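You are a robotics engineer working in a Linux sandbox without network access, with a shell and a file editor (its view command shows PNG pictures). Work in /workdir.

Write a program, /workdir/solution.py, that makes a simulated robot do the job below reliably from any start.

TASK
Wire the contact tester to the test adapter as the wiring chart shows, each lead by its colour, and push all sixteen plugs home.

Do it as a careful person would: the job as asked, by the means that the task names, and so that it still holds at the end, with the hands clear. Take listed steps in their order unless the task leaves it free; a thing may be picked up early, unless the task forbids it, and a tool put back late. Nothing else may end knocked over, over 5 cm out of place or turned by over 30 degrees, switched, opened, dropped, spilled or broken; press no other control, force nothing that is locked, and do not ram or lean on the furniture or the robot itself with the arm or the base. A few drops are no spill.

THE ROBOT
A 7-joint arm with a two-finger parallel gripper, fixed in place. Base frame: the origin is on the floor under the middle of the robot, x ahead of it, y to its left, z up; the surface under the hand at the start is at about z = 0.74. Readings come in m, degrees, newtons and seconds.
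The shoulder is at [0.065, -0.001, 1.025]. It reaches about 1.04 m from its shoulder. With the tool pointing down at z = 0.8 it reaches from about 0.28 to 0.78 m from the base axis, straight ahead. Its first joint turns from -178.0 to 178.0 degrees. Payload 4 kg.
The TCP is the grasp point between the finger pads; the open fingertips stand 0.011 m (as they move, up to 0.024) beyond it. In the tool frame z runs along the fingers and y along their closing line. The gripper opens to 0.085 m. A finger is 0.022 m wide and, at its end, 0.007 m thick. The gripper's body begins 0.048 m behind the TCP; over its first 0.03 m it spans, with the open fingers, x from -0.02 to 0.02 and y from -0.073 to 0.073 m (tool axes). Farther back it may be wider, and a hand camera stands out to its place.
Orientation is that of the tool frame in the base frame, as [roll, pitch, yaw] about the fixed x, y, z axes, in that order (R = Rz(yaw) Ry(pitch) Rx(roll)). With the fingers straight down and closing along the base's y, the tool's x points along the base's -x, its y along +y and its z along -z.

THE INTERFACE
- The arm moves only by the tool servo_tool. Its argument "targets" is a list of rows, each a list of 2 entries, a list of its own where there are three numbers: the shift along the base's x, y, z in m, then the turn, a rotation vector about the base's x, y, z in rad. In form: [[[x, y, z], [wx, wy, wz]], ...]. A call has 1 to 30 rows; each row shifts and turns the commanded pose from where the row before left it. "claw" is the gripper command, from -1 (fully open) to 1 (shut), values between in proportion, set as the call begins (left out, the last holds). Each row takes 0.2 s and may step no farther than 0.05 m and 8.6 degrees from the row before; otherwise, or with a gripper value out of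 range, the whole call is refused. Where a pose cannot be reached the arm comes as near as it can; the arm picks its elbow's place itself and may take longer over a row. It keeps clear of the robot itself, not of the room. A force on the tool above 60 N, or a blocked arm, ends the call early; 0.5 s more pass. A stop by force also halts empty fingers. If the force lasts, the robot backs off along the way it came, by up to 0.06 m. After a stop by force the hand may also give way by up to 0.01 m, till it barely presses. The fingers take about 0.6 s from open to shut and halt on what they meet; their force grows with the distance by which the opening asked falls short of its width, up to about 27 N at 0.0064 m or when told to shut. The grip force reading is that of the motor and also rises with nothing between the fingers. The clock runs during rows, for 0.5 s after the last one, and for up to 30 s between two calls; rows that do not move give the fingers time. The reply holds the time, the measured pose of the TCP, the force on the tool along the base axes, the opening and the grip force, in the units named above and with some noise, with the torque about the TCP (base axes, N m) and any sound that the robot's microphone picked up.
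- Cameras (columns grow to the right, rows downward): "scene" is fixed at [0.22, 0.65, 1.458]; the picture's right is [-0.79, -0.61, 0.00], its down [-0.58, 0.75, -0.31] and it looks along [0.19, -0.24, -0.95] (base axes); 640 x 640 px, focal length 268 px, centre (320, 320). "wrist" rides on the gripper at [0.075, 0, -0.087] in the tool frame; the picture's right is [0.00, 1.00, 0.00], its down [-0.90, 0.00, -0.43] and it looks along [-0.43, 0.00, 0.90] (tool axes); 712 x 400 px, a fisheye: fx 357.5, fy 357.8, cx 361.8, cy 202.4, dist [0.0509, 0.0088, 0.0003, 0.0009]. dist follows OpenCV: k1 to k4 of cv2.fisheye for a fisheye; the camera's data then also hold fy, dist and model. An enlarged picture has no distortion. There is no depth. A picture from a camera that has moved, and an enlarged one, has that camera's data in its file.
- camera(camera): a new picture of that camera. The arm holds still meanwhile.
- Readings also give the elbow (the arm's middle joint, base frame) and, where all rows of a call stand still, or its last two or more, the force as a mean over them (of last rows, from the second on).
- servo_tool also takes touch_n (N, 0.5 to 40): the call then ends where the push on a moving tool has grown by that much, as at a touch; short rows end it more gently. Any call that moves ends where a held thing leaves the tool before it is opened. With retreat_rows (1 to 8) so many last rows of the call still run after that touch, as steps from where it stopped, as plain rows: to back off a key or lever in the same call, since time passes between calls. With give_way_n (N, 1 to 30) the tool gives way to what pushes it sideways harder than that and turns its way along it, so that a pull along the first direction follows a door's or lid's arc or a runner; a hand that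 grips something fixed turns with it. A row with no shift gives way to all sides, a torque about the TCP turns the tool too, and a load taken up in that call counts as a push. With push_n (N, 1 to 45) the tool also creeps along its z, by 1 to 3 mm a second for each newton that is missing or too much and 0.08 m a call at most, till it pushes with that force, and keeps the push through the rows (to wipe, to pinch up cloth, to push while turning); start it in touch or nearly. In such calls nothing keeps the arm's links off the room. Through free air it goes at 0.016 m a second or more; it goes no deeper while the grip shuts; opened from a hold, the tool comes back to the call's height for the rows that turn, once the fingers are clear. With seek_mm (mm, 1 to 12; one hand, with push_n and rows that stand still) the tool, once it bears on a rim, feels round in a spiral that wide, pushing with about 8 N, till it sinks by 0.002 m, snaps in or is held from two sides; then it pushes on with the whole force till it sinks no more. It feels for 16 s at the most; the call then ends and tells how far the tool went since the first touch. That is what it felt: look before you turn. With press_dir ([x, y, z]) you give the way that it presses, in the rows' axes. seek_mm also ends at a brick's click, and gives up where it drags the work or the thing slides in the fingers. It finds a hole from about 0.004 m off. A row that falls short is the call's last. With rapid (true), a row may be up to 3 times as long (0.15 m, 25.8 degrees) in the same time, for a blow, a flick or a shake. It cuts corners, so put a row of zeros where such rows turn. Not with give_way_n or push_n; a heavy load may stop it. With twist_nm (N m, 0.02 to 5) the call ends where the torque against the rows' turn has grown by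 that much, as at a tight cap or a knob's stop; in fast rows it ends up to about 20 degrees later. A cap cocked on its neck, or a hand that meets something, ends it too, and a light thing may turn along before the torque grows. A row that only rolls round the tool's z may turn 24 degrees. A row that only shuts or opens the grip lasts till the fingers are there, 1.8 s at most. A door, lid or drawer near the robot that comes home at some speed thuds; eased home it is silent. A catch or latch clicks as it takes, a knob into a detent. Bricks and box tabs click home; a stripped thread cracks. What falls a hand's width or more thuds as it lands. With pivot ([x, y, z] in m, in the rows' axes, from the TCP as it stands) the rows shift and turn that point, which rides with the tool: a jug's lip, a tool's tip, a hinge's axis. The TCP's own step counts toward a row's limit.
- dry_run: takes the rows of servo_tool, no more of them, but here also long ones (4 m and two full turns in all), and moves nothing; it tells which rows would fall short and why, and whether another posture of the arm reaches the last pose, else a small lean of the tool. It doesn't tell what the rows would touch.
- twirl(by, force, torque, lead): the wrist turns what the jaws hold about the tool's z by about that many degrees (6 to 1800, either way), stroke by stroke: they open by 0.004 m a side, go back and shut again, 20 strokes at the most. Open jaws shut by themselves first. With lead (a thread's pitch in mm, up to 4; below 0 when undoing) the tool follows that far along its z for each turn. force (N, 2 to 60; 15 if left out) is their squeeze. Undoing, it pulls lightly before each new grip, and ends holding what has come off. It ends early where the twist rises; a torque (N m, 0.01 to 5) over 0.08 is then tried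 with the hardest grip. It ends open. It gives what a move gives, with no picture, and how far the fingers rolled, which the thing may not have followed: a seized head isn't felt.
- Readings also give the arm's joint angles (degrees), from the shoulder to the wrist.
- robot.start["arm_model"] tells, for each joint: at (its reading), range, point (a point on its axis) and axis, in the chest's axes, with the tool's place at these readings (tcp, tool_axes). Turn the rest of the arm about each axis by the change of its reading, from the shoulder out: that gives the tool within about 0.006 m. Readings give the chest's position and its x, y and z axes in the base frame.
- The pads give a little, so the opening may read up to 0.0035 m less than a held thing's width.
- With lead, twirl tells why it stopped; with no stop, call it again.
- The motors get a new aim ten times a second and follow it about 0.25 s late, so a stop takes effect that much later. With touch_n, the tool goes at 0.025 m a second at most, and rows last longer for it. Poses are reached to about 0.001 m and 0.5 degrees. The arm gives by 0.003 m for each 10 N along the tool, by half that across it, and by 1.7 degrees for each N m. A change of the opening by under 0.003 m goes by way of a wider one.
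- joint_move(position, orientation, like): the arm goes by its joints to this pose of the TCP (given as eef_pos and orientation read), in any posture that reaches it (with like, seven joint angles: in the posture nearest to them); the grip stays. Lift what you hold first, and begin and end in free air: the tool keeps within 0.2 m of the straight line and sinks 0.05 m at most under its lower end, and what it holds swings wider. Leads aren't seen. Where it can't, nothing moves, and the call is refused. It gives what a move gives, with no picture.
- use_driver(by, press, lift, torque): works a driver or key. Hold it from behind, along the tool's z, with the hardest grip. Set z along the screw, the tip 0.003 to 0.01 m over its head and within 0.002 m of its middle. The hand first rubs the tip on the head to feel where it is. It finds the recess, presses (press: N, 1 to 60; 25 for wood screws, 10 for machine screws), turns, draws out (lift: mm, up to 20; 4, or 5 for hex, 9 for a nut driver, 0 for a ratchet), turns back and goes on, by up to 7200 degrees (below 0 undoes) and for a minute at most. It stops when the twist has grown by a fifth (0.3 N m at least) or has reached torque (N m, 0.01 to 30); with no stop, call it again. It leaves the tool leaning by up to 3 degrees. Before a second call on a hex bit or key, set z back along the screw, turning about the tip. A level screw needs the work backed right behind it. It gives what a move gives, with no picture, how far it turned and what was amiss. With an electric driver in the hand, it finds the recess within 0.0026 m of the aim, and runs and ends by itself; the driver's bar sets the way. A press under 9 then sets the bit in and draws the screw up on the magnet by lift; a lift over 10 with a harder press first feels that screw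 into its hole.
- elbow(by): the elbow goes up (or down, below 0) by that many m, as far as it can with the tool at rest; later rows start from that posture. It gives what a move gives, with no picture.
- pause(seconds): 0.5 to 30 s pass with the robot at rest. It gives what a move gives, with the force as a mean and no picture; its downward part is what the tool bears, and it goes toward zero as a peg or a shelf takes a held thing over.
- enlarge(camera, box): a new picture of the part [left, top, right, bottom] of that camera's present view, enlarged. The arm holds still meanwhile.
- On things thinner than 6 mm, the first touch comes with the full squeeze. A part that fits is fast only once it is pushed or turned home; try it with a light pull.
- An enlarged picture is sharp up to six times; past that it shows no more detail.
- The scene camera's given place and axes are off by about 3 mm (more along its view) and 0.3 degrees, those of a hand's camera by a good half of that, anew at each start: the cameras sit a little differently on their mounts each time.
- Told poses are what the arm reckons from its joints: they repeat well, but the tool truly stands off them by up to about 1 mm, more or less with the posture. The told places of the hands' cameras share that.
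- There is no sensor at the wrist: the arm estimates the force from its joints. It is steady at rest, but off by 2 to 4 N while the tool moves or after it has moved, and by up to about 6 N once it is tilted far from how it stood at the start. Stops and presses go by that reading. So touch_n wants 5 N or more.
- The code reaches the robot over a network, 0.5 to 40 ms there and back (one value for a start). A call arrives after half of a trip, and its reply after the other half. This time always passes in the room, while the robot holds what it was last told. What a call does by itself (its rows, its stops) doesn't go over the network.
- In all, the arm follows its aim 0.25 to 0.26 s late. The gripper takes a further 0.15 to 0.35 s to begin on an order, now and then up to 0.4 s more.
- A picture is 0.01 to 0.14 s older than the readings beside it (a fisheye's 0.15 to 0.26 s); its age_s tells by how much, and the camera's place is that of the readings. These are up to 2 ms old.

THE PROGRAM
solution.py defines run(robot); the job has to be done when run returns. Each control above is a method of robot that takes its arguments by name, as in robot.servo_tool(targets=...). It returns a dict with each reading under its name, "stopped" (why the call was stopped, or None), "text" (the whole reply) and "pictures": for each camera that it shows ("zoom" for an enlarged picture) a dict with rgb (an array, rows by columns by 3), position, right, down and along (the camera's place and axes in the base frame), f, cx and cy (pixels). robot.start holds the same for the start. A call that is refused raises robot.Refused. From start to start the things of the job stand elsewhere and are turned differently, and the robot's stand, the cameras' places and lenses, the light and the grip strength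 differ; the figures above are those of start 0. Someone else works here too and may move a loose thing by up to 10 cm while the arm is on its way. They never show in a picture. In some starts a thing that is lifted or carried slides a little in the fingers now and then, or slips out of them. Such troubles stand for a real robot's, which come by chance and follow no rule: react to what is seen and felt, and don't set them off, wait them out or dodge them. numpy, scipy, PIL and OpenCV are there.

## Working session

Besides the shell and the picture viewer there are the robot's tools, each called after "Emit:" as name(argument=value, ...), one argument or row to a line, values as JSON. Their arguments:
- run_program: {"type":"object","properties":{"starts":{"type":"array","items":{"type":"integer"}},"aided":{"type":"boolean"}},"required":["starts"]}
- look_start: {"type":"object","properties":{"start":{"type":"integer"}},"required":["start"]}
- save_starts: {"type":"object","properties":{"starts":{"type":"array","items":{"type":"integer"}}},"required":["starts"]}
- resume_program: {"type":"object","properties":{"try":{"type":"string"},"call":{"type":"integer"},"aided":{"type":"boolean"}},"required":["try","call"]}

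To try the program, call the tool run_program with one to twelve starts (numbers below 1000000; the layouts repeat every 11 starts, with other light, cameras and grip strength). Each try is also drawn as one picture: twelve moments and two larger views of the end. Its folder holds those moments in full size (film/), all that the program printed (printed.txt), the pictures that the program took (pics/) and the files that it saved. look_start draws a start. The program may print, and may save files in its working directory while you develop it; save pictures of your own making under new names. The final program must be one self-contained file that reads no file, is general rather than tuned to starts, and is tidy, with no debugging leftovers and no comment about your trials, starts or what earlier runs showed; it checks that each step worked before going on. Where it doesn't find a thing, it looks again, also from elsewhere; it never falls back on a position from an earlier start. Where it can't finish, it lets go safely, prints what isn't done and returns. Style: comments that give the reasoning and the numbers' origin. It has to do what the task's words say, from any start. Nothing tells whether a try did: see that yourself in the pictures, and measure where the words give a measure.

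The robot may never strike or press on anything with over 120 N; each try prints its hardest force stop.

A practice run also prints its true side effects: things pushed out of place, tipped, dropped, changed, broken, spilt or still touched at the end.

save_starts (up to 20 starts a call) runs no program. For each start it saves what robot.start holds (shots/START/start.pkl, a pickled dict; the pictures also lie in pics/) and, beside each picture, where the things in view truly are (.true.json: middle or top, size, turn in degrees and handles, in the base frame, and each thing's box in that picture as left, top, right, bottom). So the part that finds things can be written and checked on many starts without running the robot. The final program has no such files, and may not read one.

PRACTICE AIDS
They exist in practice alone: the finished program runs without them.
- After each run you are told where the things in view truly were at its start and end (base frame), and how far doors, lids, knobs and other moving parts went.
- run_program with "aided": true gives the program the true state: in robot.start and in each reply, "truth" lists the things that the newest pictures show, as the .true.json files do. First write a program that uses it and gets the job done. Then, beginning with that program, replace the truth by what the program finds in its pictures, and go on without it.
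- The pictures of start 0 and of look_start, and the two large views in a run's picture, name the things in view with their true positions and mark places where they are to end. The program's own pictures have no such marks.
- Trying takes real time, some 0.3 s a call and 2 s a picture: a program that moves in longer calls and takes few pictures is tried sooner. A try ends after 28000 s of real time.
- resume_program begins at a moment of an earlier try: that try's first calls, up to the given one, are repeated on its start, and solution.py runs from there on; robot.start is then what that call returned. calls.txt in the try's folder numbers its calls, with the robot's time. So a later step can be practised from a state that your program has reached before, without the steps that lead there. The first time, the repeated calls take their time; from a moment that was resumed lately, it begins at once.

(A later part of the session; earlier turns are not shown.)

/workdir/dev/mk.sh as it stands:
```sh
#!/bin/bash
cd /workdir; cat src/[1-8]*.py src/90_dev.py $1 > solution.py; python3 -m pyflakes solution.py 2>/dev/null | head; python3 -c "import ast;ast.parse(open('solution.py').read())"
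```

```bash
cd /workdir; sed -n 1,330p src/50_work.py
```

```text
# ---------------------------------------------------------------------------
# Handling plugs
# ---------------------------------------------------------------------------
# A plug lies level but goes in upright, so it is swivelled in the fingers till it points nearly
# along them. At this pitch the camera still sees the pin, and stays above the plugged wires.
WORK_PITCH = 12.0
STEEPEST_PITCH = 108    # beyond it, the camera would hit the box while the plug is swivelled
LIGHT_GRIP = 0.011      # an opening 2 mm under a plug's width squeezes it with about 8 N
FLOOR_Z = PANEL_Z - 0.0006      # the rings stand a little proud of what the pin feels
PICK_OPENING = 0.022    # 4.5 mm of play beside a plug, and room to its twin
OVER_WIRES = 0.135      # plugged wires arch up to about 0.12 above the mat
WIRES_TAUT = 0.24       # a plugged wire that hangs on the hand is taut before the TCP is so high
LEAD_REACH = 0.30       # between the plugs' tails; the wire is 0.40 long
LEAD_HANG = 0.43        # from a held plug's tail down to the other one's tip
SIDES = np.array([(-0.13, -0.01, 0), (0.45, -0.01, 0)])     # the open mat beside the boxes
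Grasp = collections.namedtuple("Grasp", "cost p R opening")
STANDING_HOLD = Plug(np.array([-0.002, 0, 0.020]), pitched(WORK_PITCH))     # for drawing one out


def side_of(place):
    return SIDES[int(place[0] > PANEL_MIDDLE[0])]


def grip_point(pitch):
    """The tool-frame place of the middle of a plug's body, held with its axis `pitch` degrees
    from the tool's z toward x. The pads' leading corner reaches 4.5 mm past the axis, which is
    2 mm short of the mat, and their tips stay behind the body's front."""
    c, s = np.cos(np.radians(pitch)), np.sin(np.radians(pitch))
    x = -0.0085 * c * np.sign(s)
    z = fingertip(2 * BODY_SIDE) - (0.0045 - (0.011 - abs(x)) * abs(c)) / abs(s)
    return np.stack([x + 0.001 * s * c, 0 * x, z + 0.001 * c * c], axis=-1)


class Worker:
    def __init__(self, arm):
        self.arm = arm
        self.plugged = {}       # socket name: colour
        self.misses = []        # grasps that didn't work
        self.held = None        # the plug in the fingers, in the tool frame
        self.swivels = 0        # since it was taken
        self.lying = np.zeros((0, 3))   # points of the other leads that lie on the mat

    def standing(self):
        """Points on the plugs that stand in their sockets."""
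        shape = np.column_stack(grid([-0.006, 0.006], [-0.006, 0.006], [0.015, 0.03, 0.045]))
        return np.vstack([np.zeros((0, 3))] + [SOCKETS[name] + shape for name in self.plugged])

    def arches(self):
        """Points where the wires of the standing plugs may arch."""
        shape = np.column_stack(grid([-0.024, 0, 0.024], [-0.024, 0, 0.024], [0.05, 0.07]))
        return np.vstack([np.zeros((0, 3))] + [SOCKETS[name] + shape for name in self.plugged])

    # ----- getting about -----

    def route(self, p, R, height=OVER_WIRES, point=None):
        """Stations to a tool pose: up, across with `point` (the fingertips if None) at that
        height or more, and down. If the straight way isn't free, it bends toward the robot."""
        arm = self.arm
        point = fingertip(0) * UP if point is None else point
        ends = [arm.drawn_in(q + UP * max(0, height - (q + Q @ point)[2]), Q) for q, Q in (arm.aim, (p, R))]
        across = arm.path(ends[1:], point, start=ends[0])
        options = []
        for inward, up in itertools.product((0, 0.04, 0.08, 0.13, -0.05, -0.1), (0, 0.05)):
            vias = [(q + up * UP + inward * unit((arm.shoulder - q) * [1, 1, 0]), Q)
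                    for q, Q in (across[len(across) // 4], across[len(across) * 3 // 4])]
            stations = [ends[0]] + (vias if inward or up else []) + [ends[1]]
            ps, Rs = map(np.array, zip(*arm.path(stations[1:], point, start=ends[0])))
            room = min(arm.ease(ps, Rs).min() + 0.1, (clearance(ps, Rs, arm.opening).min() - 0.005) / 0.01,
                       1 - 2 * crowding(ps, Rs, hand_boxes(arm.opening), self.arches()).max() ** 0.5)
            options.append((room, stations))
            if room > 0:
                break
        room, stations = max(options, key=lambda option: option[0])
        if room < 0: log("ROUTE tight", room)  #D
        return stations + [(p, R)]

    def go(self, p, R, height=OVER_WIRES, point=None, **options):
        point = fingertip(0) * UP if point is None else point
        self.arm.travel(self.route(p, R, height, point), point, feel=self.held is not None, **options)

    def roll_to(self, p, R):
        """How far joint 7 has to turn to reach these poses."""
        return abs(self.arm.posture(p, R)[1][6] - self.arm.posture(*self.arm.aim)[1][6])

    def survey(self, target, sight=-UP, distance=0.37, wide=EY):
        """Two views of a place, 9 cm apart, as nearly as the arm can along `sight` and with
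        the picture's width along `wide`."""
        arm = self.arm
        if arm.contorted():     # a joint move swings wide, so it starts high and far from the chart
            log("CONTORTED", arm.joints)  #D
            place = np.clip(arm.aim[0], (-0.1, -0.15, 0.32), (0.4, -0.05, 0.4))
            arm.move(place, step=0.02)
            arm.change_posture(*arm.within_reach(place, np.zeros(3), tool_axes(90.0, 75.0)))
        heading, dip = grid(np.arange(-60, 250, 10.0), np.arange(25, 101, 5.0))
        R = tool_axes(heading, dip)
        p = arm.viewpoint(target, distance, R, above=11)[0]
        looking = unit(target - p - R @ arm.mount[0])
        # Shifted both across and along the picture, so that edges of any direction give depth.
        shift = 0.04 * R[..., 1] + 0.02 * level(heading)
        ease = np.minimum(arm.ease(p - shift, R), arm.ease(p + shift, R))
        room = np.minimum(clearance(p - shift, R, FULL_OPENING), clearance(p + shift, R, FULL_OPENING))
        cost = (np.degrees(np.arccos(looking @ unit(sight))) / 10 + self.roll_to(p, R) / 90 - ease
                + 2 * norm(np.cross(R[..., 1], wide))
                + 100 * ((ease < 0.1) | (room < 0.02) | (p[:, 2] < OVER_WIRES + 0.01)))
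        i = cost.argmin()
        log("survey", target, heading[i], dip[i], cost[i])  #D
        views = []
        for place in sorted([p[i] - shift[i], p[i] + shift[i]], key=lambda q: norm(q - arm.aim[0])):
            self.go(place, R[i], opening=FULL_OPENING)
            views.append(arm.look(target))
        return views

    # ----- picking up -----

    def plan_grasp(self, colour, plug, clutter):
        """The best tool pose for a plug. Square grips with the pin toward the camera are preferred;
        failing that any will do, even askew (the closing pads turn the plug) or leaning sideways."""
        arm = self.arm
        steep = abs(plug.axis[2]) > 0.7
        pitch, skew, lean, lift = grid(
            [30, 45, 55, 65, 75, 90, 100, 112, 124, 135, -55, -65, -75, -90, -100],
            [0, -15, 15, -28, 28, -40, 40],
            np.arange(-180, 180, 20) if steep else np.arange(-40, 41, 10), [0, 0.002, 0.004])
        down = turn(np.radians(lean)[:, None] * plug.axis) @ unit(
            np.cross(np.cross(UP + 1e-3 * EX, plug.axis), plug.axis))
        ahead = turn(np.radians(skew)[:, None] * down) @ plug.axis
        a = np.radians(abs(pitch))[:, None]
        z = ahead * np.cos(a) + down * np.sin(a)
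        x = (ahead * np.sin(a) - down * np.cos(a)) * np.sign(pitch)[:, None]
        R = np.stack([x, np.cross(z, x), z], axis=-1)
        p = plug.centre - lift[:, None] * down - np.einsum("nij,nj->ni", R, grip_point(pitch))
        opening = PICK_OPENING + 0.00035 * abs(skew)
        ease = arm.ease(p, R)
        # A flat hand leaves less to swivel, but presses on a wire that arches up to a socket.
        liked = 86 if colour in self.plugged.values() else 60
        cost = (abs(abs(pitch) - liked) / 20 + 4 * (pitch < 0) + (skew / 16) ** 2
                + lift / 0.0012 + 3 * (1 - ease) + (0 if steep else abs(lean) / 6))
        cost += 2 * (abs(pitch) > 90) + 4 * (pitch > STEEPEST_PITCH)
        for miss in self.misses:
            cost += 3 * (norm(p - miss.p) < 0.02) * (1 + (norm(turn_of(R @ miss.R.T)) < 0.3))
        ok = np.nonzero((ease > 0.05) & (z[:, 2] < -0.3))[0]
        wires, plugs = (points[norm(points - plug.centre) < 0.15] for points in clutter.around(plug))
        for width in np.unique(opening[ok]):
            i = ok[opening[ok] == width]
            for rise in (0, 0.03, 0.06):
                cost[i] += 100 * (clearance(p[i] + rise * UP, R[i], width) < 0.0005)
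                i = i[cost[i] < 100]
            boxes = hand_boxes(width)
            between = (-0.011, -width / 2 - 0.007, -0.014, 0.011, width / 2 + 0.007, 0.023)
            cost[i] += np.minimum(crowding(p[i], R[i], boxes, plugs), 20) * 0.7
            cost[i] += np.minimum(crowding(p[i], R[i], between, wires), 6) * 0.7
            cost[i] += 100 * crowding(p[i], R[i], boxes, self.standing())
            cost[i] += 2 * np.sqrt(crowding(p[i], R[i], boxes, self.arches()))
        if not len(ok) or cost[ok].min() >= 100:
            return None
        i = ok[cost[ok].argmin()]
        log("  grasp", plug, "pitch", pitch[i], "skew", skew[i], "lean", lean[i], "lift", lift[i], "ease", ease[i], "cost", cost[i])  #D
        return Grasp(cost[i], p[i], R[i], opening[i])

    def pick(self, colour, plug, grasp, clutter, views):
        """Takes a plug that the survey found, after a last look from just above it."""
        arm = self.arm
        self.go(grasp.p + 0.055 * UP, grasp.R, opening=0.05)
        close = arm.look(plug.centre, 260)
        plug = sharpen_plug(views + [close], refine_plug(plug_scorer(views + [close], colour), plug))
        play = np.column_stack(grid(*[[-0.0015, 0, 0.0015]] * 3))   # the views disagree that much
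        still = plug_scorer([close], colour)(plug.centre + play, plug.axis + 0 * play, 1).max()
        log("  close", plug, still)  #D
        if still < 0.4 or plug.score < 0.35:
            raise Trouble("the plug is no longer where it was seen")
        grasp = self.plan_grasp(colour, plug, clutter)
        if grasp is None:
            raise Trouble("the fingers can't get at the plug")
        self.misses.append(grasp)       # till it has worked
        arm.grip(grasp.opening)
        self.go(grasp.p + 0.018 * UP, grasp.R, height=plug.centre[2] + 0.03)
        if arm.move(grasp.p, grasp.R, step=0.004, touch_n=6):
            short = (arm.pose[0] - grasp.p)[2]
            log("  touched", short)  #D
            if short > 0.005:
                raise Trouble("something lies under the fingers")
            arm.move(arm.pose[0] + 0.001 * UP)
        elif arm.pose[0][2] > grasp.p[2] + 0.001:
            arm.move(arm.aim[0] + grasp.p - arm.pose[0])
        arm.grip(0)
        log("  gripped", arm.opening, arm.pose[0] - grasp.p, arm.force, arm.joints, arm.reply["finger_force"])  #D
        self.expect_plug()
        self.held, self.swivels = plug.gripped(*arm.pose), 0
        if not in_the_open(plug.centre):
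            try:
                arm.travel([(arm.aim[0] + 0.14 * UP, arm.aim[1])], step=0.015, feel=True)
            except Snag:        # a plugged wire is in the grip too, so the plug goes back
                arm.move(grasp.p + 0.01 * UP, step=0.008, touch_n=6)
                self.held = None
                raise

    def roll_clear(self, plug, clutter):
        """Rolls a plug that lies along a wall or another plug away from it, under the shut
        fingertips. Each stroke turns it onto its next flat. Returns whether it did."""
        arm, across = self.arm, unit(np.cross(UP, plug.axis))
        top, others = np.append(plug.centre[:2], 2 * BODY_SIDE), clutter.around(plug)[1]

        def room_beside(shift):     # a finger needs 38 mm to a wall, but only 20 to a plug
            place = top + shift * across
            return np.min(norm(others - place) + 0.018, initial=room_at(place + 0.032 * UP))

        before, room, after = map(room_beside, (-0.002, 0, 0.002))
        if plug.centre[2] > 0.025 or not 0.004 < room < 0.038 or abs(after - before) < 0.002:
            return False
        across *= np.sign(after - before)
        if room_beside(0.03) < 0.025:       # it lies in a slot
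            return False
        flip, skew, tilt, lean, lead = grid([0, 180], [0, -15, 15, -30, 30], [0, -8, 8, -16, 16],
                                            np.arange(-40, 41, 10), np.arange(-0.002, 0.0081, 0.002))
        R = turn(np.radians(lean)[:, None] * across) @ tool_axes(heading_of(across) + flip + skew, 90.0 + tilt)
        # The lower edge of the two 7 mm thick fingertips goes on the plug's middle.
        edge = fingertip(0) * UP - np.clip(0.05 * R[:, 2, 1:2], -0.007, 0.007) * EY
        p = top + lead[:, None] * across - np.einsum("nij,nj->ni", R, edge)
        cost = (abs(skew) / 15 + abs(tilt) / 6 + abs(lean) / 20 + np.exp(lead / 0.003)
                + 100 * (np.minimum(arm.ease(p, R), arm.ease(p + 0.05 * across, R)) < 0.05)
                + 100 * (np.minimum(clearance(p, R, 0), clearance(p + 0.04 * UP, R, 0)) < 0.0015)
                + 100 * crowding(p, R, hand_boxes(0), self.standing()))
        i = cost.argmin()
        log("ROLL", room, "skew", skew[i], "tilt", tilt[i], "lean", lean[i], "lead", lead[i], cost[i])  #D
        if cost[i] >= 100:
            return False
        self.go(p[i] + 0.025 * UP, R[i], opening=0)
        for start in p[i] + np.arange(0, 0.04 - room, 2 * BODY_SIDE)[:, None] * across:
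            arm.move(np.append(start[:2], arm.aim[0][2]), step=0.01)
            if not arm.move(start - 0.005 * UP, step=0.003, touch_n=5):
                break
            low = arm.pose[0] - 0.0012 * UP     # presses with about 4 N
            log("  stroke", (arm.pose[0] - start) * 1000)  #D
            end = low + 0.026 * across
            arm.follow(arm.path([(q, R[i]) for q in (low, end, end + 0.015 * UP)], step=0.003))
        self.let_go(0)
        return True

    def sweep(self, plug, clutter):
        """Draws a plug that lies too far off for a grip toward the middle of its side of the mat,
        with the shut fingertips behind it. Returns whether it did."""
        arm, way = self.arm, unit(np.cross(UP, plug.axis))
        gain = way @ (side_of(plug.centre) - plug.centre)
        if abs(gain) < 0.06 or not in_the_open(plug.centre):
            return False
        way *= np.sign(gain)
        heading, lean, bearing, along, behind = grid(
            np.arange(0, 360, 15.0), np.arange(0, 46, 5), np.arange(-30, 31, 10),
            [0, -0.008, -0.016], [0.016, 0.019, 0.022, 0.026])
        hinge = level(heading_of(plug.centre - arm.shoulder) + bearing - 90)
        R = turn(np.radians(lean)[:, None] * hinge) @ tool_axes(heading, 90 + 0 * heading)
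        p = plug.at(along[:, None]) - behind[:, None] * way - fingertip(0) * R[..., 2]
        # The fingertips' lowest corner passes 2 mm over the mat.
        p[:, 2] = 0.002 + abs(R[:, 2, :2]) @ (0.011, 0.007) - fingertip(0) * R[:, 2, 2]
        cost = lean / 20 + abs(bearing) / 30 + abs(along + 0.004) / 0.01 + behind / 0.01
        ok = np.arange(len(p))
        for shift in (0 * UP, 0.03 * UP, 0.06 * UP, 0.06 * way):
            ok = ok[arm.ease(p[ok] + shift, R[ok]) > 0.05]
            ok = ok[clearance(p[ok] + shift, R[ok], 0) > 0.001]
        ok = ok[crowding(p[ok], R[ok], hand_boxes(0), self.standing()) == 0]
        if not len(ok):
            return False
        near = clutter.plugs[norm(clutter.plugs - plug.centre) < 0.1]
        cost[ok] += np.minimum(crowding(p[ok], R[ok], hand_boxes(0), near), 30) * 0.7
        i = ok[cost[ok].argmin()]
        log("SWEEP", way, heading[i], lean[i], bearing[i], along[i], behind[i], cost[i], len(ok))  #D
        self.go(p[i] + 0.025 * UP, R[i], opening=0)
        if arm.move(p[i], step=0.003, touch_n=6):
            arm.move(arm.pose[0] + 0.0005 * UP)
        arm.move(arm.aim[0] + 0.06 * way, step=0.005)
        self.let_go(0)
        return True

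    def expect_plug(self):
        if not 0.012 < self.arm.opening < 0.019:    # across the flats up to across the edges
            self.held = None
            raise Trouble("the fingers don't hold the plug's body")

    def check_held(self, play=1.0, size=220):
        """Corrects the held plug's pose by a picture, if that shows it clearly enough."""
        self.expect_plug()
        p, R = self.arm.pose
        view = self.arm.look(p + R @ self.held.at(0.012), size)
        held = measure_held(view, self.held, play)
        if held.score < 0.62:       # wrong poses reach about 0.5
            other = search_held(view)
            held = other if other.score > held.score + 0.03 else held
        log("  held", (held.centre * 1000).round(1), round(pitch_of(held), 1), round(held.score, 2), "moved", ((held.at(PIN_END) - self.held.at(PIN_END)) * 1000).round(1), round(pitch_of(held) - pitch_of(self.held), 1), self.arm.opening, "guess", *self.held.centre, pitch_of(self.held))  #D
        shift = np.cross(held.at(PIN_END) - self.held.at(PIN_END), unit(held.at(PIN_END) - self.arm.mount[0]))
        jumped = self.held.score > 0.5 and norm(shift) > 0.0015     # across the line of sight
        if held.score > 0.45 and (not jumped or has_moved(view, self.held, held)):
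            self.held = held
        return view

    def swivel(self, anchor):
        """Turns the plug in the fingers to the working pitch, by easing its tip against the side
        wall of a box (they are screwed down): the nearer one, if a lead with its other plug in
        socket `anchor` reaches there. A hard grip would stick and jump."""
        arm, held = self.arm, self.held
        self.swivels += 1
        if abs(pitch_of(held)) > STEEPEST_PITCH or self.swivels > 3:
            raise Trouble("the plug has to be put down and taken anew")
        walls = [(x, into) for x, into in [(TESTER[0], EX), (ADAPTER[3], -EX)]
                 if anchor is None or abs(x - SOCKETS[anchor][0]) < LEAD_REACH - 0.06]
        x, into = min(walls, key=lambda wall: abs(wall[0] - arm.pose[0][0]))
        facing = 1 if pitch_of(held) > WORK_PITCH else -1      # is the camera toward the wall?
        # The plug turns about a point some 4 mm behind the middle of what the pads cover.
        pivot = held.at(-0.004)
        pitch = np.linspace(pitch_of(held), WORK_PITCH, 11)
        # Its slope from upright: over 70 degrees it would slide, under 18 its body would touch.
        slope = np.linspace(np.interp(facing * pitch[0], (18, 55, 75, 90), (18, 55, 55, 70)), 18, 11)
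        heading = heading_of(facing * into)
        R = tool_axes(heading + 0 * pitch, 90 + pitch - facing * slope)
        tips = pivot + (PIN_END + 0.004) * pitched(pitch)
        # The arm gives 1 mm for each newton. Without that allowance the tip slides up the wall.
        give = np.interp(np.arange(11), (0, 2, 5, 10), (0.003, 0.006, 0.005, 0.0015))[:, None] * into
        p = np.array([x, 0, 0.030]) + give - np.einsum("nij,nj->ni", R, tips)

        def cost(y):
            q = p + y * EY
            ease, boxes = arm.ease(q, R).min(), hand_boxes(arm.opening)
            return (abs(y - arm.pose[0][1]) / 0.06 + 2 * (1 - ease) + 100 * (ease < 0)
                    + 100 * (clearance(q - 0.004 * into, R, arm.opening).min() < 0)
                    + 10 * crowding(q, R, boxes, self.standing()).max()
                    + np.sqrt(crowding(q, R, boxes, self.arches()).max()))

        y = min(np.arange(-0.11, 0.075, 0.011), key=cost)
        log("  swivel", y, cost(y), pitch[0])  #D
        p += y * EY
        near = (x * EX - self.pin_tip()) @ into > 0 and abs(y - self.pin_tip()[1]) < 0.12
```

```bash
cd /workdir; sed -n 331,700p src/50_work.py
```

```text
        if anchor and ((self.pin_tip() - x * EX) @ into > 0.05 or abs(wrap(heading - self.heading())) > 60):
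            self.arc(p[0] + (OVER_WIRES - 0.03) * UP - 0.05 * into, R[0], anchor)
        self.go(p[0] - 0.016 * into, R[0], 0.065 if near else OVER_WIRES, tips[0], step=0.02)
        self.expect_plug()
        arm.grip(LIGHT_GRIP)
        arm.follow(arm.path([(p[0], R[0])], step=0.005) + list(zip(p[1:], R[1:])), rest=1)
        q, Q = arm.pose
        gap = (x * EX - q - Q @ pivot) @ into - 0.001
        axis = into * gap - UP * np.sqrt(max((PIN_END + 0.004) ** 2 - gap ** 2, 0))
        axis = unit(axis @ Q * [1, 0, 1])
        self.held = Plug(pivot + 0.004 * axis, axis)
        log("  swivelled", (q - p[-1]) * 1000, arm.force, pitch_of(self.held), arm.opening)  #D
        arm.grip(0)
        arm.travel([(p[-1] - 0.016 * into, R[-1]), (p[-1] - 0.03 * into + 0.025 * UP, R[-1])], step=0.015)
        if arm.opening > 0.016:     # the light grip was a hard one then
            raise Trouble("the plug is held by its edges")
        self.check_held(1.2)

    def straight(self):
        """Does the held plug point along the fingers, and stand far enough out of them?"""
        return -6 < pitch_of(self.held) < 27 and self.held.centre[2] > 0.012

    def straighten(self, anchor):
        while not self.straight():
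            self.swivel(anchor)

    def free_spot(self, side):
        """A place near the middle of a side of the mat where no other lead lies."""
        shifts = np.column_stack(grid([0, 0.02, 0.04], np.arange(-0.06, 0.081, 0.01), [0]))
        spots = side - 0.02 * EY + shifts * [np.sign(side[0] - PANEL_MIDDLE[0]), 1, 1]
        crowd = ramp(norm(spots[:, None] - self.lying), 0.055, 0.02).sum(axis=1)
        return spots[np.argmin(crowd / 10 + norm(shifts) / 0.03)]

    def haul(self, twin, side):
        """Lifts the whole lead by the held plug, straight up over the place of its twin, and lays
        that on the open mat, about at the place returned. Left alone, a twin is dragged against a
        box or the chart. The hand leaves toward the robot, so the twin's pin points away from it."""
        arm, tail = self.arm, self.held.at(TAIL_END)
        inward, rest = np.sign(PANEL_MIDDLE[0] - side[0]) * EX, self.free_spot(side)
        spot = rest - 0.03 * inward + 0.055 * EY    # it topples, and its wire draws it, that far
        over = np.array([twin[0], np.clip(twin[1], -0.12, 0.11), 0])    # away from edge and chart
        top = LEAD_HANG + (OVER_WIRES if (twin - side) @ inward > 0.1 else 0.03)
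        places = np.array([over + 0.28 * UP, over + top * UP, spot + top * UP,
                           spot + (LEAD_HANG - 0.01) * UP,
                           spot + 0.06 * inward - 0.10 * EY + (LEAD_HANG - 0.10) * UP,
                           spot + 0.13 * inward - 0.11 * EY + 0.24 * UP])
        R = tool_axes(*grid(np.arange(0, 181, 15.0), np.arange(20, 91, 10.0)))
        ease = np.min([arm.ease(place - R @ tail, R) for place in places], axis=0)
        # High up, a hand that points across the arm drives the elbow down.
        askew = np.max([abs(arm.posture(place - R @ tail, R)[1][4]) for place in places], axis=0)
        R = R[np.argmax(3 * np.minimum(ease, 0.7) - askew / 30 - 0.5 * norm(turn_of(R @ arm.aim[1].T)))]
        log("  haul", over, rest, top, ease.max(), R[:, 2])  #D
        p, Q = arm.aim
        stations = [arm.within_reach(p + UP * max(0, 0.2 - p[2]), np.zeros(3), Q)]
        stations += [arm.within_reach(place, tail, R) for place in places]
        with contextlib.suppress(Snag):
            arm.travel(stations[:4], step=0.02, rest=4, feel=True)      # the twin stops swinging
            shot(arm)  #D
            arm.travel(stations[4:], step=0.015)
        return rest

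    def put_down(self, side):
        """Lays the held plug on the mat, as level as the hand can hold it."""
        arm, held = self.arm, self.held
        R = tool_axes(*grid(np.arange(-180, 180, 15.0), np.arange(45, 136, 10.0)))
        ends = [held.at(PIN_END), held.at(TAIL_END)] + [fingertip(0) * UP + x * EX for x in (-0.011, 0.011)]
        lowest = np.min([(R @ end)[:, 2] for end in ends] + [(R @ held.centre)[:, 2] - BODY_SIDE], axis=0)
        p = self.free_spot(side) - (R @ held.centre) * [1, 1, 0] + (0.003 - lowest[:, None]) * UP
        cost = (3 * abs((R @ held.axis)[:, 2]) + self.roll_to(p, R) / 45 + 100 * (arm.ease(p, R) < 0.1)
                + 100 * (clearance(p, R, PICK_OPENING) < 0.001))
        i = cost.argmin()
        self.go(p[i] + 0.02 * UP, R[i], point=held.at(PIN_END), step=0.02)
        arm.move(p[i], step=0.004, touch_n=6)

    def let_go(self, opening=PICK_OPENING):
        """Opens the fingers and draws them straight up out of the wires. If one hangs on the hand,
        it goes down again and rolls out from under it."""
        arm, self.held = self.arm, None
        if abs(arm.opening - opening) > 0.002:
            arm.grip(opening)
        p, R = arm.aim
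        p = p - 0.02 * R[:, 2]
        over, high = (p + UP * max(0, z - p[2]) for z in (OVER_WIRES, WIRES_TAUT))
        for roll in (0, 70, -70, 140, -140):
            Q = turn(np.radians(roll) * UP) @ R
            stations = [(p, R), (over, R)]
            if roll:
                stations = [(over, arm.aim[1]), arm.within_reach(over, np.zeros(3), Q)]
            stations.append(arm.within_reach(high, np.zeros(3), Q))
            with contextlib.suppress(Snag):
                return arm.travel(stations, step=0.015, rest=0, feel=True)

    # ----- plugging in -----

    def plan_stance(self, name, held, anchor, entry=0.0):
        """Tool axes with a held plug upright over a socket, and room for the hand `entry` farther
        ahead too. The wire leaves the hand at the back, so that should be toward the lead's other
        end, in socket `anchor` or on the mat; the camera should look past the standing plugs."""
        arm = self.arm
        heading = np.arange(-180, 180, 5.0)
        trailing = heading_of(SOCKETS[name] - (SOCKETS[anchor] if anchor else side_of(SOCKETS[name])))
        R = tool_axes(heading, np.full_like(heading, 90 + pitch_of(held)))
        p = SOCKETS[name] - R @ held.at(BODY_HALF)
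        ahead = p + entry * level(heading)
        ease = np.minimum(arm.ease(p, R), arm.ease(ahead + 0.11 * UP, R))
        boxes, standing = hand_boxes(PICK_OPENING), self.standing()
        standing = standing[norm((standing - SOCKETS[name])[:, :2]) > 0.01]
        sight = (0.01, -0.012, -0.06, 0.06, 0.012, 0.06)
        cost = (3 * (1 - ease) + (wrap(heading - trailing) / 60) ** 2 + 100 * (ease < 0)
                + 100 * (clearance(ahead + 0.015 * UP, R, PICK_OPENING) < 0.005)
                + 5 * np.maximum(crowding(p, R, boxes, standing), crowding(ahead, R, boxes, standing))
                + 0.3 * np.sqrt(crowding(p, R, boxes, standing + 0.03 * UP))
                + 0.6 * np.sqrt(crowding(p, R, sight, np.vstack([standing, standing + 0.03 * UP]))))
        for miss in self.misses:
            cost += 5 * (norm(p - miss.p) < 0.02) * (norm(turn_of(R @ miss.R.T)) < 0.7)
        i = cost.argmin()
        log("  stance", name, heading[i], ease[i], cost[i])  #D
        return R[i]

    def arc(self, p, R, anchor):
        """Goes to a pose over the wires in a high arc round the lead's other plug, so that no slack
        trails through the standing plugs. The hand rolls at the top, where the wire hangs below it
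        and can't get over a knuckle or the camera."""
        arm, tail = self.arm, self.held.at(TAIL_END)
        q, Q = arm.aim
        start = q + Q @ tail
        places = np.linspace(start, p + R @ tail, 7)[[0, 0, 1, 2, 3, 4, 5]]
        away = norm((places - SOCKETS[anchor])[:, :2])
        rise = np.sqrt(np.maximum(LEAD_REACH ** 2 - away ** 2, 0.1 ** 2))
        places[:, 2] = PANEL_Z + BODY_HALF - TAIL_END + rise
        places[:2, 2] = np.maximum((0.1, 0.17), start[2])
        top = 2 + rise[2:].argmax()
        stations = ([arm.within_reach(place, tail, Q) for place in places[:top + 1]]
                    + [arm.within_reach(place, tail, R) for place in places[top:]])
        try:
            arm.travel(stations + [(p, R)], tail, step=0.02, feel=True)
        except Snag:    # the straight way needs less slack
            self.go(p, R, point=self.held.at(PIN_END), step=0.02)

    def carry(self, name, anchor):
        """Brings the pin over a socket."""
        R, tip = self.plan_stance(name, self.held, anchor), self.held.at(PIN_END)
        p = SOCKETS[name] + (OVER_WIRES - PANEL_Z) * UP - R @ tip
        if anchor:
            self.arc(p, R, anchor)
        else:
            self.go(p, R, point=tip, step=0.02)
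        self.expect_plug()

    def pin_tip(self):
        p, R = self.arm.pose
        return p + R @ self.held.at(PIN_END)

    def heading(self):
        return heading_of(self.arm.aim[1][:, 0])

    def upright(self, spot, held=None):
        """The tool pose, at its present heading, with the plug upright and its tip at a spot."""
        held = held or self.held
        R = tool_axes(self.heading(), 90 + pitch_of(held))
        return spot - R @ held.at(PIN_END), R

    def peck(self, spot):
        """Lowers the pin on a spot till it meets something; returns the height of its tip."""
        arm = self.arm
        p, R = self.upright(spot + 0.008 * UP)
        if self.pin_tip()[2] < PANEL_Z + 0.003:
            arm.move(np.append(arm.aim[0][:2], p[2]), step=0.008)
        arm.move(p, R, step=0.006)
        # Friction in the joints leaves the arm a millimetre or two off, so it corrects on the way.
        for _ in range(2):
            arm.move(arm.aim[0] - 0.7 * (self.pin_tip() - spot) * [1, 1, 0] - 0.002 * UP)
        error = (self.pin_tip() - spot) * [1, 1, 0]
        arm.move(arm.aim[0] - 0.7 * error - 0.022 * UP, step=0.0025, touch_n=8)
        log("  peck", (error * 1000).round(1), ((self.pin_tip() - spot) * 1000).round(1), arm.force.round(1), bool(arm.reply["stopped"]))  #D
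        return self.pin_tip()[2]

    def find_hole(self, name, rake):
        """Gets the pin a few millimetres into a socket, after raking wires away by `rake` (if None,
        only where one is seen). Returns the socket's place as seen from here, or None."""
        arm, socket = self.arm, SOCKETS[name]
        arm.move(*self.upright(socket + 0.016 * UP), step=0.015, rest=2)
        view = self.check_held(0.6, 270)
        if not self.straight():
            return None
        px = find_ring(view, socket, 0.004)
        if px is not None:
            socket = view.at_height(px, PANEL_Z)
        log("  ring", None if px is None else ((socket - SOCKETS[name]) * 1000).round(1))  #D
        ahead, aside = level(self.heading()), level(self.heading() + 90)
        # A touch beside the hole tells how far the tip really is from the camera.
        floor = self.peck(socket + 0.006 * aside)
        if not arm.reply["stopped"]:
            return None
        sight = unit(self.held.at(PIN_END) - arm.mount[0])
        if abs(floor - PANEL_Z - 0.003) > 0.001:        # else it may stand on a wire
            shift = sight * (FLOOR_Z - floor) / (arm.pose[1] @ sight)[2]
            self.held = Plug(self.held.centre + shift, self.held.axis)
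        if rake or (rake is None and wire_across(view, socket)):
            self.rake(socket, rake or 0.02)
        for a, b in [(0, 0), (1, 0), (-1, 0), (0, 1), (0, -1), (2, 0), (-2, 0)]:
            if self.peck(socket + 0.0025 * (a * ahead + b * aside)) < PANEL_Z - 0.004:
                return socket
        return None

    def rake(self, socket, reach):
        """Pushes wires away from a socket with the pin, so that the plug won't pinch them."""
        arm = self.arm
        arm.move(np.append(arm.aim[0][:2], self.upright(socket + 0.006 * UP)[0][2]), step=0.006)
        places = [socket + 0.006 * UP, socket + 0.0015 * UP]
        for way in (reach * EY, -reach * EY, 0.014 * EX, -0.014 * EX):    # the neighbours are near in x
            places += [socket + 0.005 * unit(way) + 0.0008 * UP, socket + way + 0.0008 * UP, places[1]]
        arm.follow(arm.path([self.upright(place) for place in places], step=0.008))
        log("  rake", reach)  #D

    def sidestep(self, socket, way):
        """Brings the held plug back over a socket from one side. A wire that hangs in the air there
        then slides along its flank, instead of being pressed down under it."""
        places = socket + np.array([0.08 * UP, 0.08 * UP + way, 0.008 * UP + way, 0.008 * UP])
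        self.arm.travel([self.upright(place) for place in places], step=0.015, feel=True)

    def push(self):
        """Pushes the held plug the rest of the way. Returns whether it was heard to snap."""
        arm = self.arm
        # It takes about 17 N, for which the arm gives 5 to 10 mm.
        rest = PIN_LENGTH - (PANEL_Z - self.pin_tip()[2])
        arm.move(arm.pose[0] - (rest + 0.013) * UP, step=0.003, touch_n=24)
        log("  push", ((self.pin_tip()[2] - PANEL_Z) * 1000).round(1), arm.force.round(1), arm.heard, bool(arm.reply["stopped"]), arm.opening, arm.reply["finger_force"])  #D
        snapped = "snap" in arm.heard
        arm.unload()
        return snapped

    def press(self, name, socket):
        """Presses on the shoulders of a standing plug, where the fingers can't slide. Starts and
        ends with open fingers round the plug."""
        arm = self.arm
        home = socket + (2 * BODY_HALF + fingertip(0.009)) * UP
        arm.move(home + 0.016 * UP, tool_axes(self.heading(), 90.0), step=0.01)
        arm.grip(0.009)     # the tail's root is that thick
        arm.move(home - 0.018 * UP, step=0.003, touch_n=30)
        log("  press", ((arm.pose[0] - home) * 1000).round(1), arm.force.round(1), arm.heard, bool(arm.reply["stopped"]), arm.opening)  #D
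        if arm.pose[0][2] < home[2] - 0.004:
            del self.plugged[name]
            raise Trouble(f"no plug stands in socket {name}")
        arm.move(arm.pose[0] + 0.003 * UP)
        arm.grip(PICK_OPENING)
        arm.move(*self.upright(socket - PIN_LENGTH * UP, STANDING_HOLD), step=0.008)

    def stands_proud(self, socket):
        """Does a picture from between the open fingers show a gap under the plug?"""
        profile, _ = seat_profile(self.arm.look(socket + BODY_HALF * UP, 220), socket, 0.0015)
        log("  seat", GAPS[profile.argmax()] * 1000, profile.max(), profile[GAPS < HOME_GAP].max(), _, seat_profile.last * 1000)  #D
        return profile.max() > max(0.4, profile[GAPS < HOME_GAP].max() + 0.02)

    def insert(self, colour, name, anchor, rake=None):
        """Brings the held plug to a socket and pushes it home. It snaps even with a wire pinched
        under it, so a picture decides; then it is drawn out again and the wire raked away."""
        for attempt in range(5):
            self.expect_plug()
            self.straighten(anchor)
            if norm((self.pin_tip() - SOCKETS[name]) * [1, 1, 0.3]) > 0.02:
                self.carry(name, anchor)
            socket = self.find_hole(name, rake)
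            if socket is None:
                rake = 0    # raking may be what shifted the plug in the fingers
                continue
            snapped = self.push()
            self.arm.grip(PICK_OPENING)
            self.plugged[name], self.held = colour, None
            if not snapped or self.stands_proud(socket):
                self.press(name, socket)
                if attempt < 4 and self.stands_proud(socket):
                    self.unplug(name)
                    self.sidestep(socket, 0.033 * EY * (-1) ** attempt)     # half way to the other row
                    rake = 0.025 + 0.004 * attempt
                    continue
            self.let_go()
            self.arm.look(SOCKETS[name], 300)  #D
            log("RESULT", colour, name, "home")  #D
            return
        raise Trouble("the pin didn't find its socket")

    def straddle(self, name):
        """Puts the open fingers round a standing plug. They go down shut beside it and open only
        there, so that no wire that arches over the plug gets between them."""
        arm, entry = self.arm, 0.021    # half a finger's and half a plug's width, with some play
        R = self.plan_stance(name, STANDING_HOLD, None, entry)
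        p = SOCKETS[name] - R @ STANDING_HOLD.at(BODY_HALF)
        beside = p + entry * unit(R[:, 0] * [1, 1, 0])
        self.go(beside + 0.08 * UP, R, opening=0)
        arm.move(beside + 0.004 * UP, step=0.008, touch_n=SNAG_N)
        arm.grip(PICK_OPENING)
        arm.move(p, step=0.005, touch_n=SNAG_N)
        log("  straddle", (arm.pose[0] - p) * 1000)  #D
        if norm(arm.pose[0] - p) > 0.006:
            self.misses.append(Grasp(0, p, R, 0))
            raise Trouble(f"the fingers can't get at socket {name}")

    def unplug(self, name):
        """Draws out the standing plug that is between the open fingers."""
        arm = self.arm
        arm.grip(0)
        log("  unplug", arm.opening)  #D
        if arm.opening < 0.012:
            del self.plugged[name]
        self.expect_plug()
        del self.plugged[name]
        self.held = Plug(SOCKETS[name] + BODY_HALF * UP, -UP).gripped(*arm.pose)
        self.swivels, popped = 0, arm.popped
        arm.move(arm.aim[0] + 0.03 * UP, step=0.004, touch_n=30)
        arm.popped = popped     # this one was meant
        log("  unplugged", arm.heard, arm.force, arm.opening)  #D
```

```bash
cd /workdir; cat src/60_job.py src/90_dev.py
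```

```text
# ---------------------------------------------------------------------------
# The job
# ---------------------------------------------------------------------------
MOST_STEPS, MOST_INSPECTIONS = 18, 10       # for one lead, and in all; then it gives up
Choice = collections.namedtuple("Choice", "cost plug grasp clutter views")


class Job:
    def __init__(self, robot):
        self.robot = robot
        self.mishaps = Trouble, robot.Refused
        self.arm = Arm(robot)
        self.worker = Worker(self.arm)
        self.chart = {}         # colour: its two sockets
        self.sides = {}         # colour: the side on which the lead was last seen
        self.problems = {}      # colour: the latest mishap with that lead
        self.doubtful = []      # sockets whose plugs the last inspection didn't see home
        self.steps = collections.Counter()      # colour: the steps spent on that lead
        self.urgent = None      # the colour of a lead that is in another one's way
        self.strained = set()   # sockets whose wire was tugged since their plug went in

    def find_bench(self):
        scene, start = self.robot.start["pictures"]["scene"], self.arm.pose_base
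        for _ in range(3):
            try:
                return calibrate(self.arm, scene)
            except self.mishaps:
                # Back out of the scene camera's way, for a new picture.
                self.arm.travel([self.arm.to_bench(*start)])
                scene = self.robot.camera(camera="scene")["pictures"]["scene"]
        raise Trouble("the tester and the adapter weren't found")

    def survey(self, *where):
        """Like the worker's survey, but with a second go; no views if the arm can't get there."""
        for _ in range(2):
            with contextlib.suppress(*self.mishaps):
                return self.worker.survey(*where)
            log("TROUBLE survey")  #D
        return []

    def study_chart(self):
        """Reads the chart from one place after another, till two readings agree."""
        middle, readings = CHART_CORNER + CHART_WIDTH / 2 * EX + 0.15 * CHART_UP, []
        for sight, distance in [((0, 1, -1.4), 0.42), ((0, 1, -0.9), 0.45), ((0.3, 1, -0.7), 0.5)]:
            for view in self.survey(middle, sight, distance, EX):
                with contextlib.suppress(Trouble):
                    readings.append(read_chart(view))
                    if readings.count(readings[-1]) == 2:
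                        return readings[-1]
        raise Trouble("the chart can't be read")

    def prepare(self):
        self.find_bench()
        self.chart = self.study_chart()
        log(self.chart)  #D
        surveys = [self.survey(side) for side in SIDES]
        for colour in self.chart:
            found = [views and find_plugs(views, colour)[:2] for views in surveys]
            self.sides[colour] = SIDES[np.argmax([sum(plug.score ** 4 for plug in plugs) for plugs in found])]

    # ----- one lead -----

    def anchor(self, colour):
        """A socket that has a plug of this lead in it, or None."""
        return next((name for name in self.chart[colour] if name in self.worker.plugged), None)

    def open_leads(self):
        return [colour for colour, names in self.chart.items()
                if self.steps[colour] < MOST_STEPS and not set(names) <= set(self.worker.plugged)]

    def lead_on(self, colour, views):
        """An unfinished lead that lies across this one, or None. Shadows can pass for black wire."""
        shown = all if colour == "black" else any
        return next((other for other in self.open_leads() if other != colour
                     and shown(lies_on(view, other, colour) for view in views)), None)

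    def is_loose_plug(self, plug, colour, views):
        # Plugs in plain sight score over 0.7. On the boxes and the chart, look-alikes reach
        # about 0.62, and dark gaps more.
        limit = (0.5 if in_the_open(plug.centre) else 0.64) + 0.12 * (colour == "black")
        standing = any(norm(plug.centre - SOCKETS[name] - 0.02 * UP) < 0.015 for name in self.worker.plugged)
        on_chart = plug.centre[1] > CHART_CORNER[1] and plug.centre[2] > PANEL_Z
        return not (standing or on_chart) and (plug.score > limit or plainly_outlined(views, plug))

    def search(self, colour):
        """Looks in one place after another; yields the loose plugs of a colour where it sees any."""
        side, lying = self.sides[colour], []
        outward = np.sign(side[0] - PANEL_MIDDLE[0]) * EX
        places = [(side, -UP), (PANEL_MIDDLE + 0.1 * outward, -UP), (PANEL_MIDDLE - 0.1 * outward, -UP),
                  (side - 0.12 * EY, (0, 0.5, -1)), (side + 0.12 * (outward + EY), -UP),
                  (SIDES.sum(axis=0) - side, -UP)]
        for views in filter(None, itertools.starmap(self.survey, places)):
            lying.append(lying_points(views, set(PAINTS) - {colour}))
            self.worker.lying = np.vstack(lying)
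            plugs = [plug for plug in find_plugs(views, colour) if self.is_loose_plug(plug, colour, views)]
            log(colour, "x", plugs)  #D
            if plugs:
                yield plugs, views

    def options(self, colour):
        """A Choice for each loose plug seen, the best first. It looks till it has a good one."""
        choices, anchor = [], self.anchor(colour)
        for plugs, views in self.search(colour):
            clutter = Clutter(views)
            for plug in plugs[:1 if anchor else 2]:
                plug = sharpen_plug(views, plug) if plug.axis[2] else plug
                grasp = self.worker.plan_grasp(colour, plug, clutter)
                cost = grasp.cost if grasp else 100 + norm(plug.centre - self.arm.shoulder)
                cost += 20 * (not in_the_open(plug.centre)) + 60 * max(0.7 - plug.score, 0)
                choices.append(Choice(cost, plug, grasp, clutter, views))
            if any(choice.cost < 20 for choice in choices) or (anchor and plugs[0].score > 0.72):
                break
        return sorted(choices, key=lambda choice: choice.cost)

    def fish(self, colour, place):
        """Fetches a plug that the fingers can't get at onto the open mat, by its plugged twin."""
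        worker, anchor = self.worker, self.anchor(colour)
        log("FISH", colour, anchor, place)  #D
        self.sides[colour] = side_of(SOCKETS[anchor])
        worker.straddle(anchor)
        worker.unplug(anchor)
        worker.haul(place, self.sides[colour])
        worker.insert(colour, anchor, None)

    def advance(self, colour):
        """One step toward having both plugs of a lead in. A lead takes two steps if all goes well;
        after more, now and then another means is tried than the one that seems best."""
        self.steps[colour] += 1
        worker, step, anchor = self.worker, self.steps[colour], self.anchor(colour)
        choices = self.options(colour)
        best = choices[0] if choices else None
        # A lead that lies across this one would be carried along and fall between the boxes.
        self.urgent = self.lead_on(colour, best.views) if best and anchor and step < 6 else None
        if self.urgent:
            log("UNDER", self.urgent)  #D
            return
        # Grasps that cost over 7 are far askew, shallow or crowded, and often lose the plug.
        if best and step % 3 and (best.grasp is None or best.grasp.cost > 7):
            if worker.roll_clear(best.plug, best.clutter) or any(
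                    worker.sweep(choice.plug, choice.clutter) for choice in choices[:2]):
                return
        if anchor and (not best or best.cost > (26, 100)[step % 2] or step % 5 == 0):
            self.fish(colour, best.plug.centre if best else SOCKETS[anchor])
            return
        if not best or best.grasp is None:
            raise Trouble(f"no {colour} plug can be taken")
        _, plug, grasp, clutter, views = best
        self.sides[colour] = side = side_of(SOCKETS[anchor] if anchor else plug.centre)
        worker.pick(colour, plug, grasp, clutter, views)
        if not anchor:
            twin = max((other.plug for other in choices if norm(other.plug.centre - plug.centre) > 0.011),
                       key=score_of, default=None)
            # A twin that may lie among the standing plugs is lifted out before anything drags it.
            place = twin.centre if twin and in_the_open(twin.centre) else worker.haul((twin or plug).centre, side)
            worker.straighten(None)
            worker.haul(place, side)
        name = min(set(self.chart[colour]) - {anchor}, key=lambda name: abs(SOCKETS[name][0] - side[0]))
        worker.insert(colour, name, anchor)
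        worker.misses.clear()

    def recover(self, colour, mishap):
        """Empties the hand after a mishap, putting a plug down on the mat if it can."""
        worker, self.problems[colour] = self.worker, mishap
        log("TROUBLE", mishap)  #D
        shot(self.arm)  #D
        with contextlib.suppress(*self.mishaps):
            if worker.held is not None:
                worker.expect_plug()
                worker.put_down(self.sides[colour])
        with contextlib.suppress(*self.mishaps):
            worker.let_go()

    # ----- all of them -----

    def inspect(self):
        """The sockets whose plugs can't be seen home, from any of several sides. From this far a gap
        is good to about 0.5 mm, so a reading over that calls for more views."""
        plugged, views, gaps = self.worker.plugged, [], {}
        for names, inward in [("12345678", EX), ("ABCDEFGH", -EX)]:
            names = [name for name in names if name in plugged]
            for sight in (0.4 * EY + 0.8 * inward, EY - 0.2 * inward, 0.4 * EY - 0.8 * inward):
                if not names:
                    break
                middle = np.mean([SOCKETS[name] for name in names], axis=0)
                views += self.survey(middle + 0.02 * UP, sight - UP, 0.25, 0 * EX)
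                gaps.update({name: standing_gap(views, SOCKETS[name], plugged[name]) for name in names})
                log("inspect", {k: round(gaps[k] * 1000, 2) for k in names})  #D
                names = [name for name in names if gaps[name] > 0.0006]
        return [name for name, gap in gaps.items() if gap > 0.0009 or name in self.strained]

    def make_sure(self, name):
        """Presses a doubtful plug and looks at it closely. Returns whether that was all it needed."""
        worker, socket, colour = self.worker, SOCKETS[name], self.worker.plugged[name]
        log("INSPECT", name)  #D
        self.strained.discard(name)
        try:
            twin = next(other for other in self.chart[colour] if other != name)
            R = tool_axes(heading_of(worker.plan_stance(name, STANDING_HOLD, twin)[:, 0]), 90.0)
            worker.go(np.append(socket[:2], OVER_WIRES + fingertip(0)), R, opening=PICK_OPENING)
            worker.press(name, socket)
            if not worker.stands_proud(socket):
                worker.let_go()
                return True
            worker.unplug(name)
            worker.insert(colour, name, self.anchor(colour), rake=0.025)
        except self.mishaps as mishap:
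            self.recover(colour, mishap)
        return False

    def wire(self):
        """Connects the leads, those with the most slack first so that it lies under the others. Work
        on one lead can pull at another, so all are inspected and mended when a plug is heard to
        pop out, and at the end."""
        def rank(colour):       # a stubborn lead waits for the others after every six steps
            span = norm(np.subtract(*map(SOCKETS.get, self.chart[colour])))
            return self.steps[colour] // 6, span.round(3)

        for _ in range(MOST_INSPECTIONS):
            while self.open_leads() and not self.arm.popped:
                colour, self.urgent = self.urgent or min(self.open_leads(), key=rank), None
                anchor, tugs = self.anchor(colour), self.arm.tugs
                try:
                    self.advance(colour)
                except self.mishaps as mishap:
                    self.recover(colour, mishap)
                if anchor and self.arm.tugs > tugs:
                    self.strained.add(anchor)
                if overdue(self.arm): return  #D
            self.arm.popped = False
            self.doubtful = [name for name in self.inspect() if not self.make_sure(name)]
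            if not (self.open_leads() or self.doubtful or self.arm.popped):
                break

    def undone(self):
        return [name for name in SOCKETS if name in self.doubtful or name not in self.worker.plugged]

    def stand_clear(self):
        with contextlib.suppress(*self.mishaps):
            self.worker.let_go()
            self.worker.go(*self.arm.viewpoint(PANEL_MIDDLE, 0.4, tool_axes(90.0, 65.0), above=9),
                           opening=FULL_OPENING)
            self.arm.look(PANEL_MIDDLE, 300); log("panel")  #D


def run(robot):
    job = Job(robot)
    try:
        job.prepare()
        job.wire()
    except job.mishaps as mishap:
        print(f"Stopped: {mishap}")
    if job.chart:
        job.stand_clear()
    undone = job.undone()
    print(f"Not done: sockets {', '.join(undone)}" if undone else "All sixteen plugs are home.")
    for colour, problem in job.problems.items():
        if set(job.chart[colour]) & set(undone):
            print(f"The {colour} lead: {problem}")


import time as _time, pickle as _pickle
np.set_printoptions(precision=4, suppress=True, linewidth=200, legacy="1.25")
_T0 = _time.time(); _ARM = [None]; _N = [0]; _VIEWS = []
def log(*a):
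    arm = _ARM[0]
    a = [round(float(x), 4) if isinstance(x, (float, np.floating)) else x for x in a]
    with open("log.txt", "a") as f:
        print("[%d %.0f/%.0f]" % (_N[0], arm.reply.get("time_s", 0) if arm else 0, _time.time() - _T0), *a, file=f)
def dump(name, *a):
    _pickle.dump(a, open(name + ".pkl", "wb"))
class _Count:
    def __init__(s, r): s._r = r; s.start = r.start; s.Refused = r.Refused
    def __getattr__(s, k):
        def f(**kw):
            _N[0] += 1
            r = getattr(s._r, k)(**kw)
            s.truth = r.get("truth")
            if r.get("stopped") and "as much as was asked" not in r["stopped"]: log("STOP", r["stopped"][:200])
            if "would fall short" in r: log("DRY", r["text"][:200])
            odd = [l for l in r["text"].splitlines() if l.split(":")[0] not in r and k == "servo_tool" and not l.startswith("stopped")]
            if odd: log("ODD", str(odd)[:250])
            if r.get("heard"): log("HEARD", r["heard"])
            return r
        return f
_look = Arm.look
def _look2(self, target, size=400):
    v = _look(self, target, size)
    v.n = _N[0]
    with open("views.pkl", "ab") as f:
        _pickle.dump(dict(n=_N[0], f=v.f, cx=v.centre[0], cy=v.centre[1], place=v.place, axes=v.axes, tool=v.tool, opening=v.opening, truth=self.robot.truth, origin=self.origin, frame=self.frame, sum=int(v.rgb.sum())), f)
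    return v
Arm.look = _look2
_init = Arm.__init__
def _init2(self, robot):
    _init(self, _Count(robot)); _ARM[0] = self
    log("wall", _time.strftime("%H:%M:%S"))
Arm.__init__ = _init2
def overdue(arm): return arm.reply["time_s"] > 3100
def shot(arm, half=90):
    if not hasattr(arm, "scene"): arm.scene = arm.robot.camera(camera="scene")["pictures"]["scene"]
    px = np.clip(View(arm.scene, *told_pose(arm.scene)).pixel(np.append(arm.pose_base[0][:2], 0.37 + arm.pose_base[0][2] / 2)), half, 640 - half)
    r = arm.robot.enlarge(camera="scene", box=[int(px[0] - half), int(px[1] - half), int(px[0] + half), int(px[1] + half)])
    cv2.imwrite("shot_%04d.jpg" % _N[0], r["pictures"]["zoom"]["rgb"][..., ::-1])
```

```bash
cd /workdir; dev/mk.sh dev/e0.py; rm -rf dev/src_v6; cp -r src dev/src_v6; ls runs | tail -3
```

```text
024_start41
024_start42
024_start43
```

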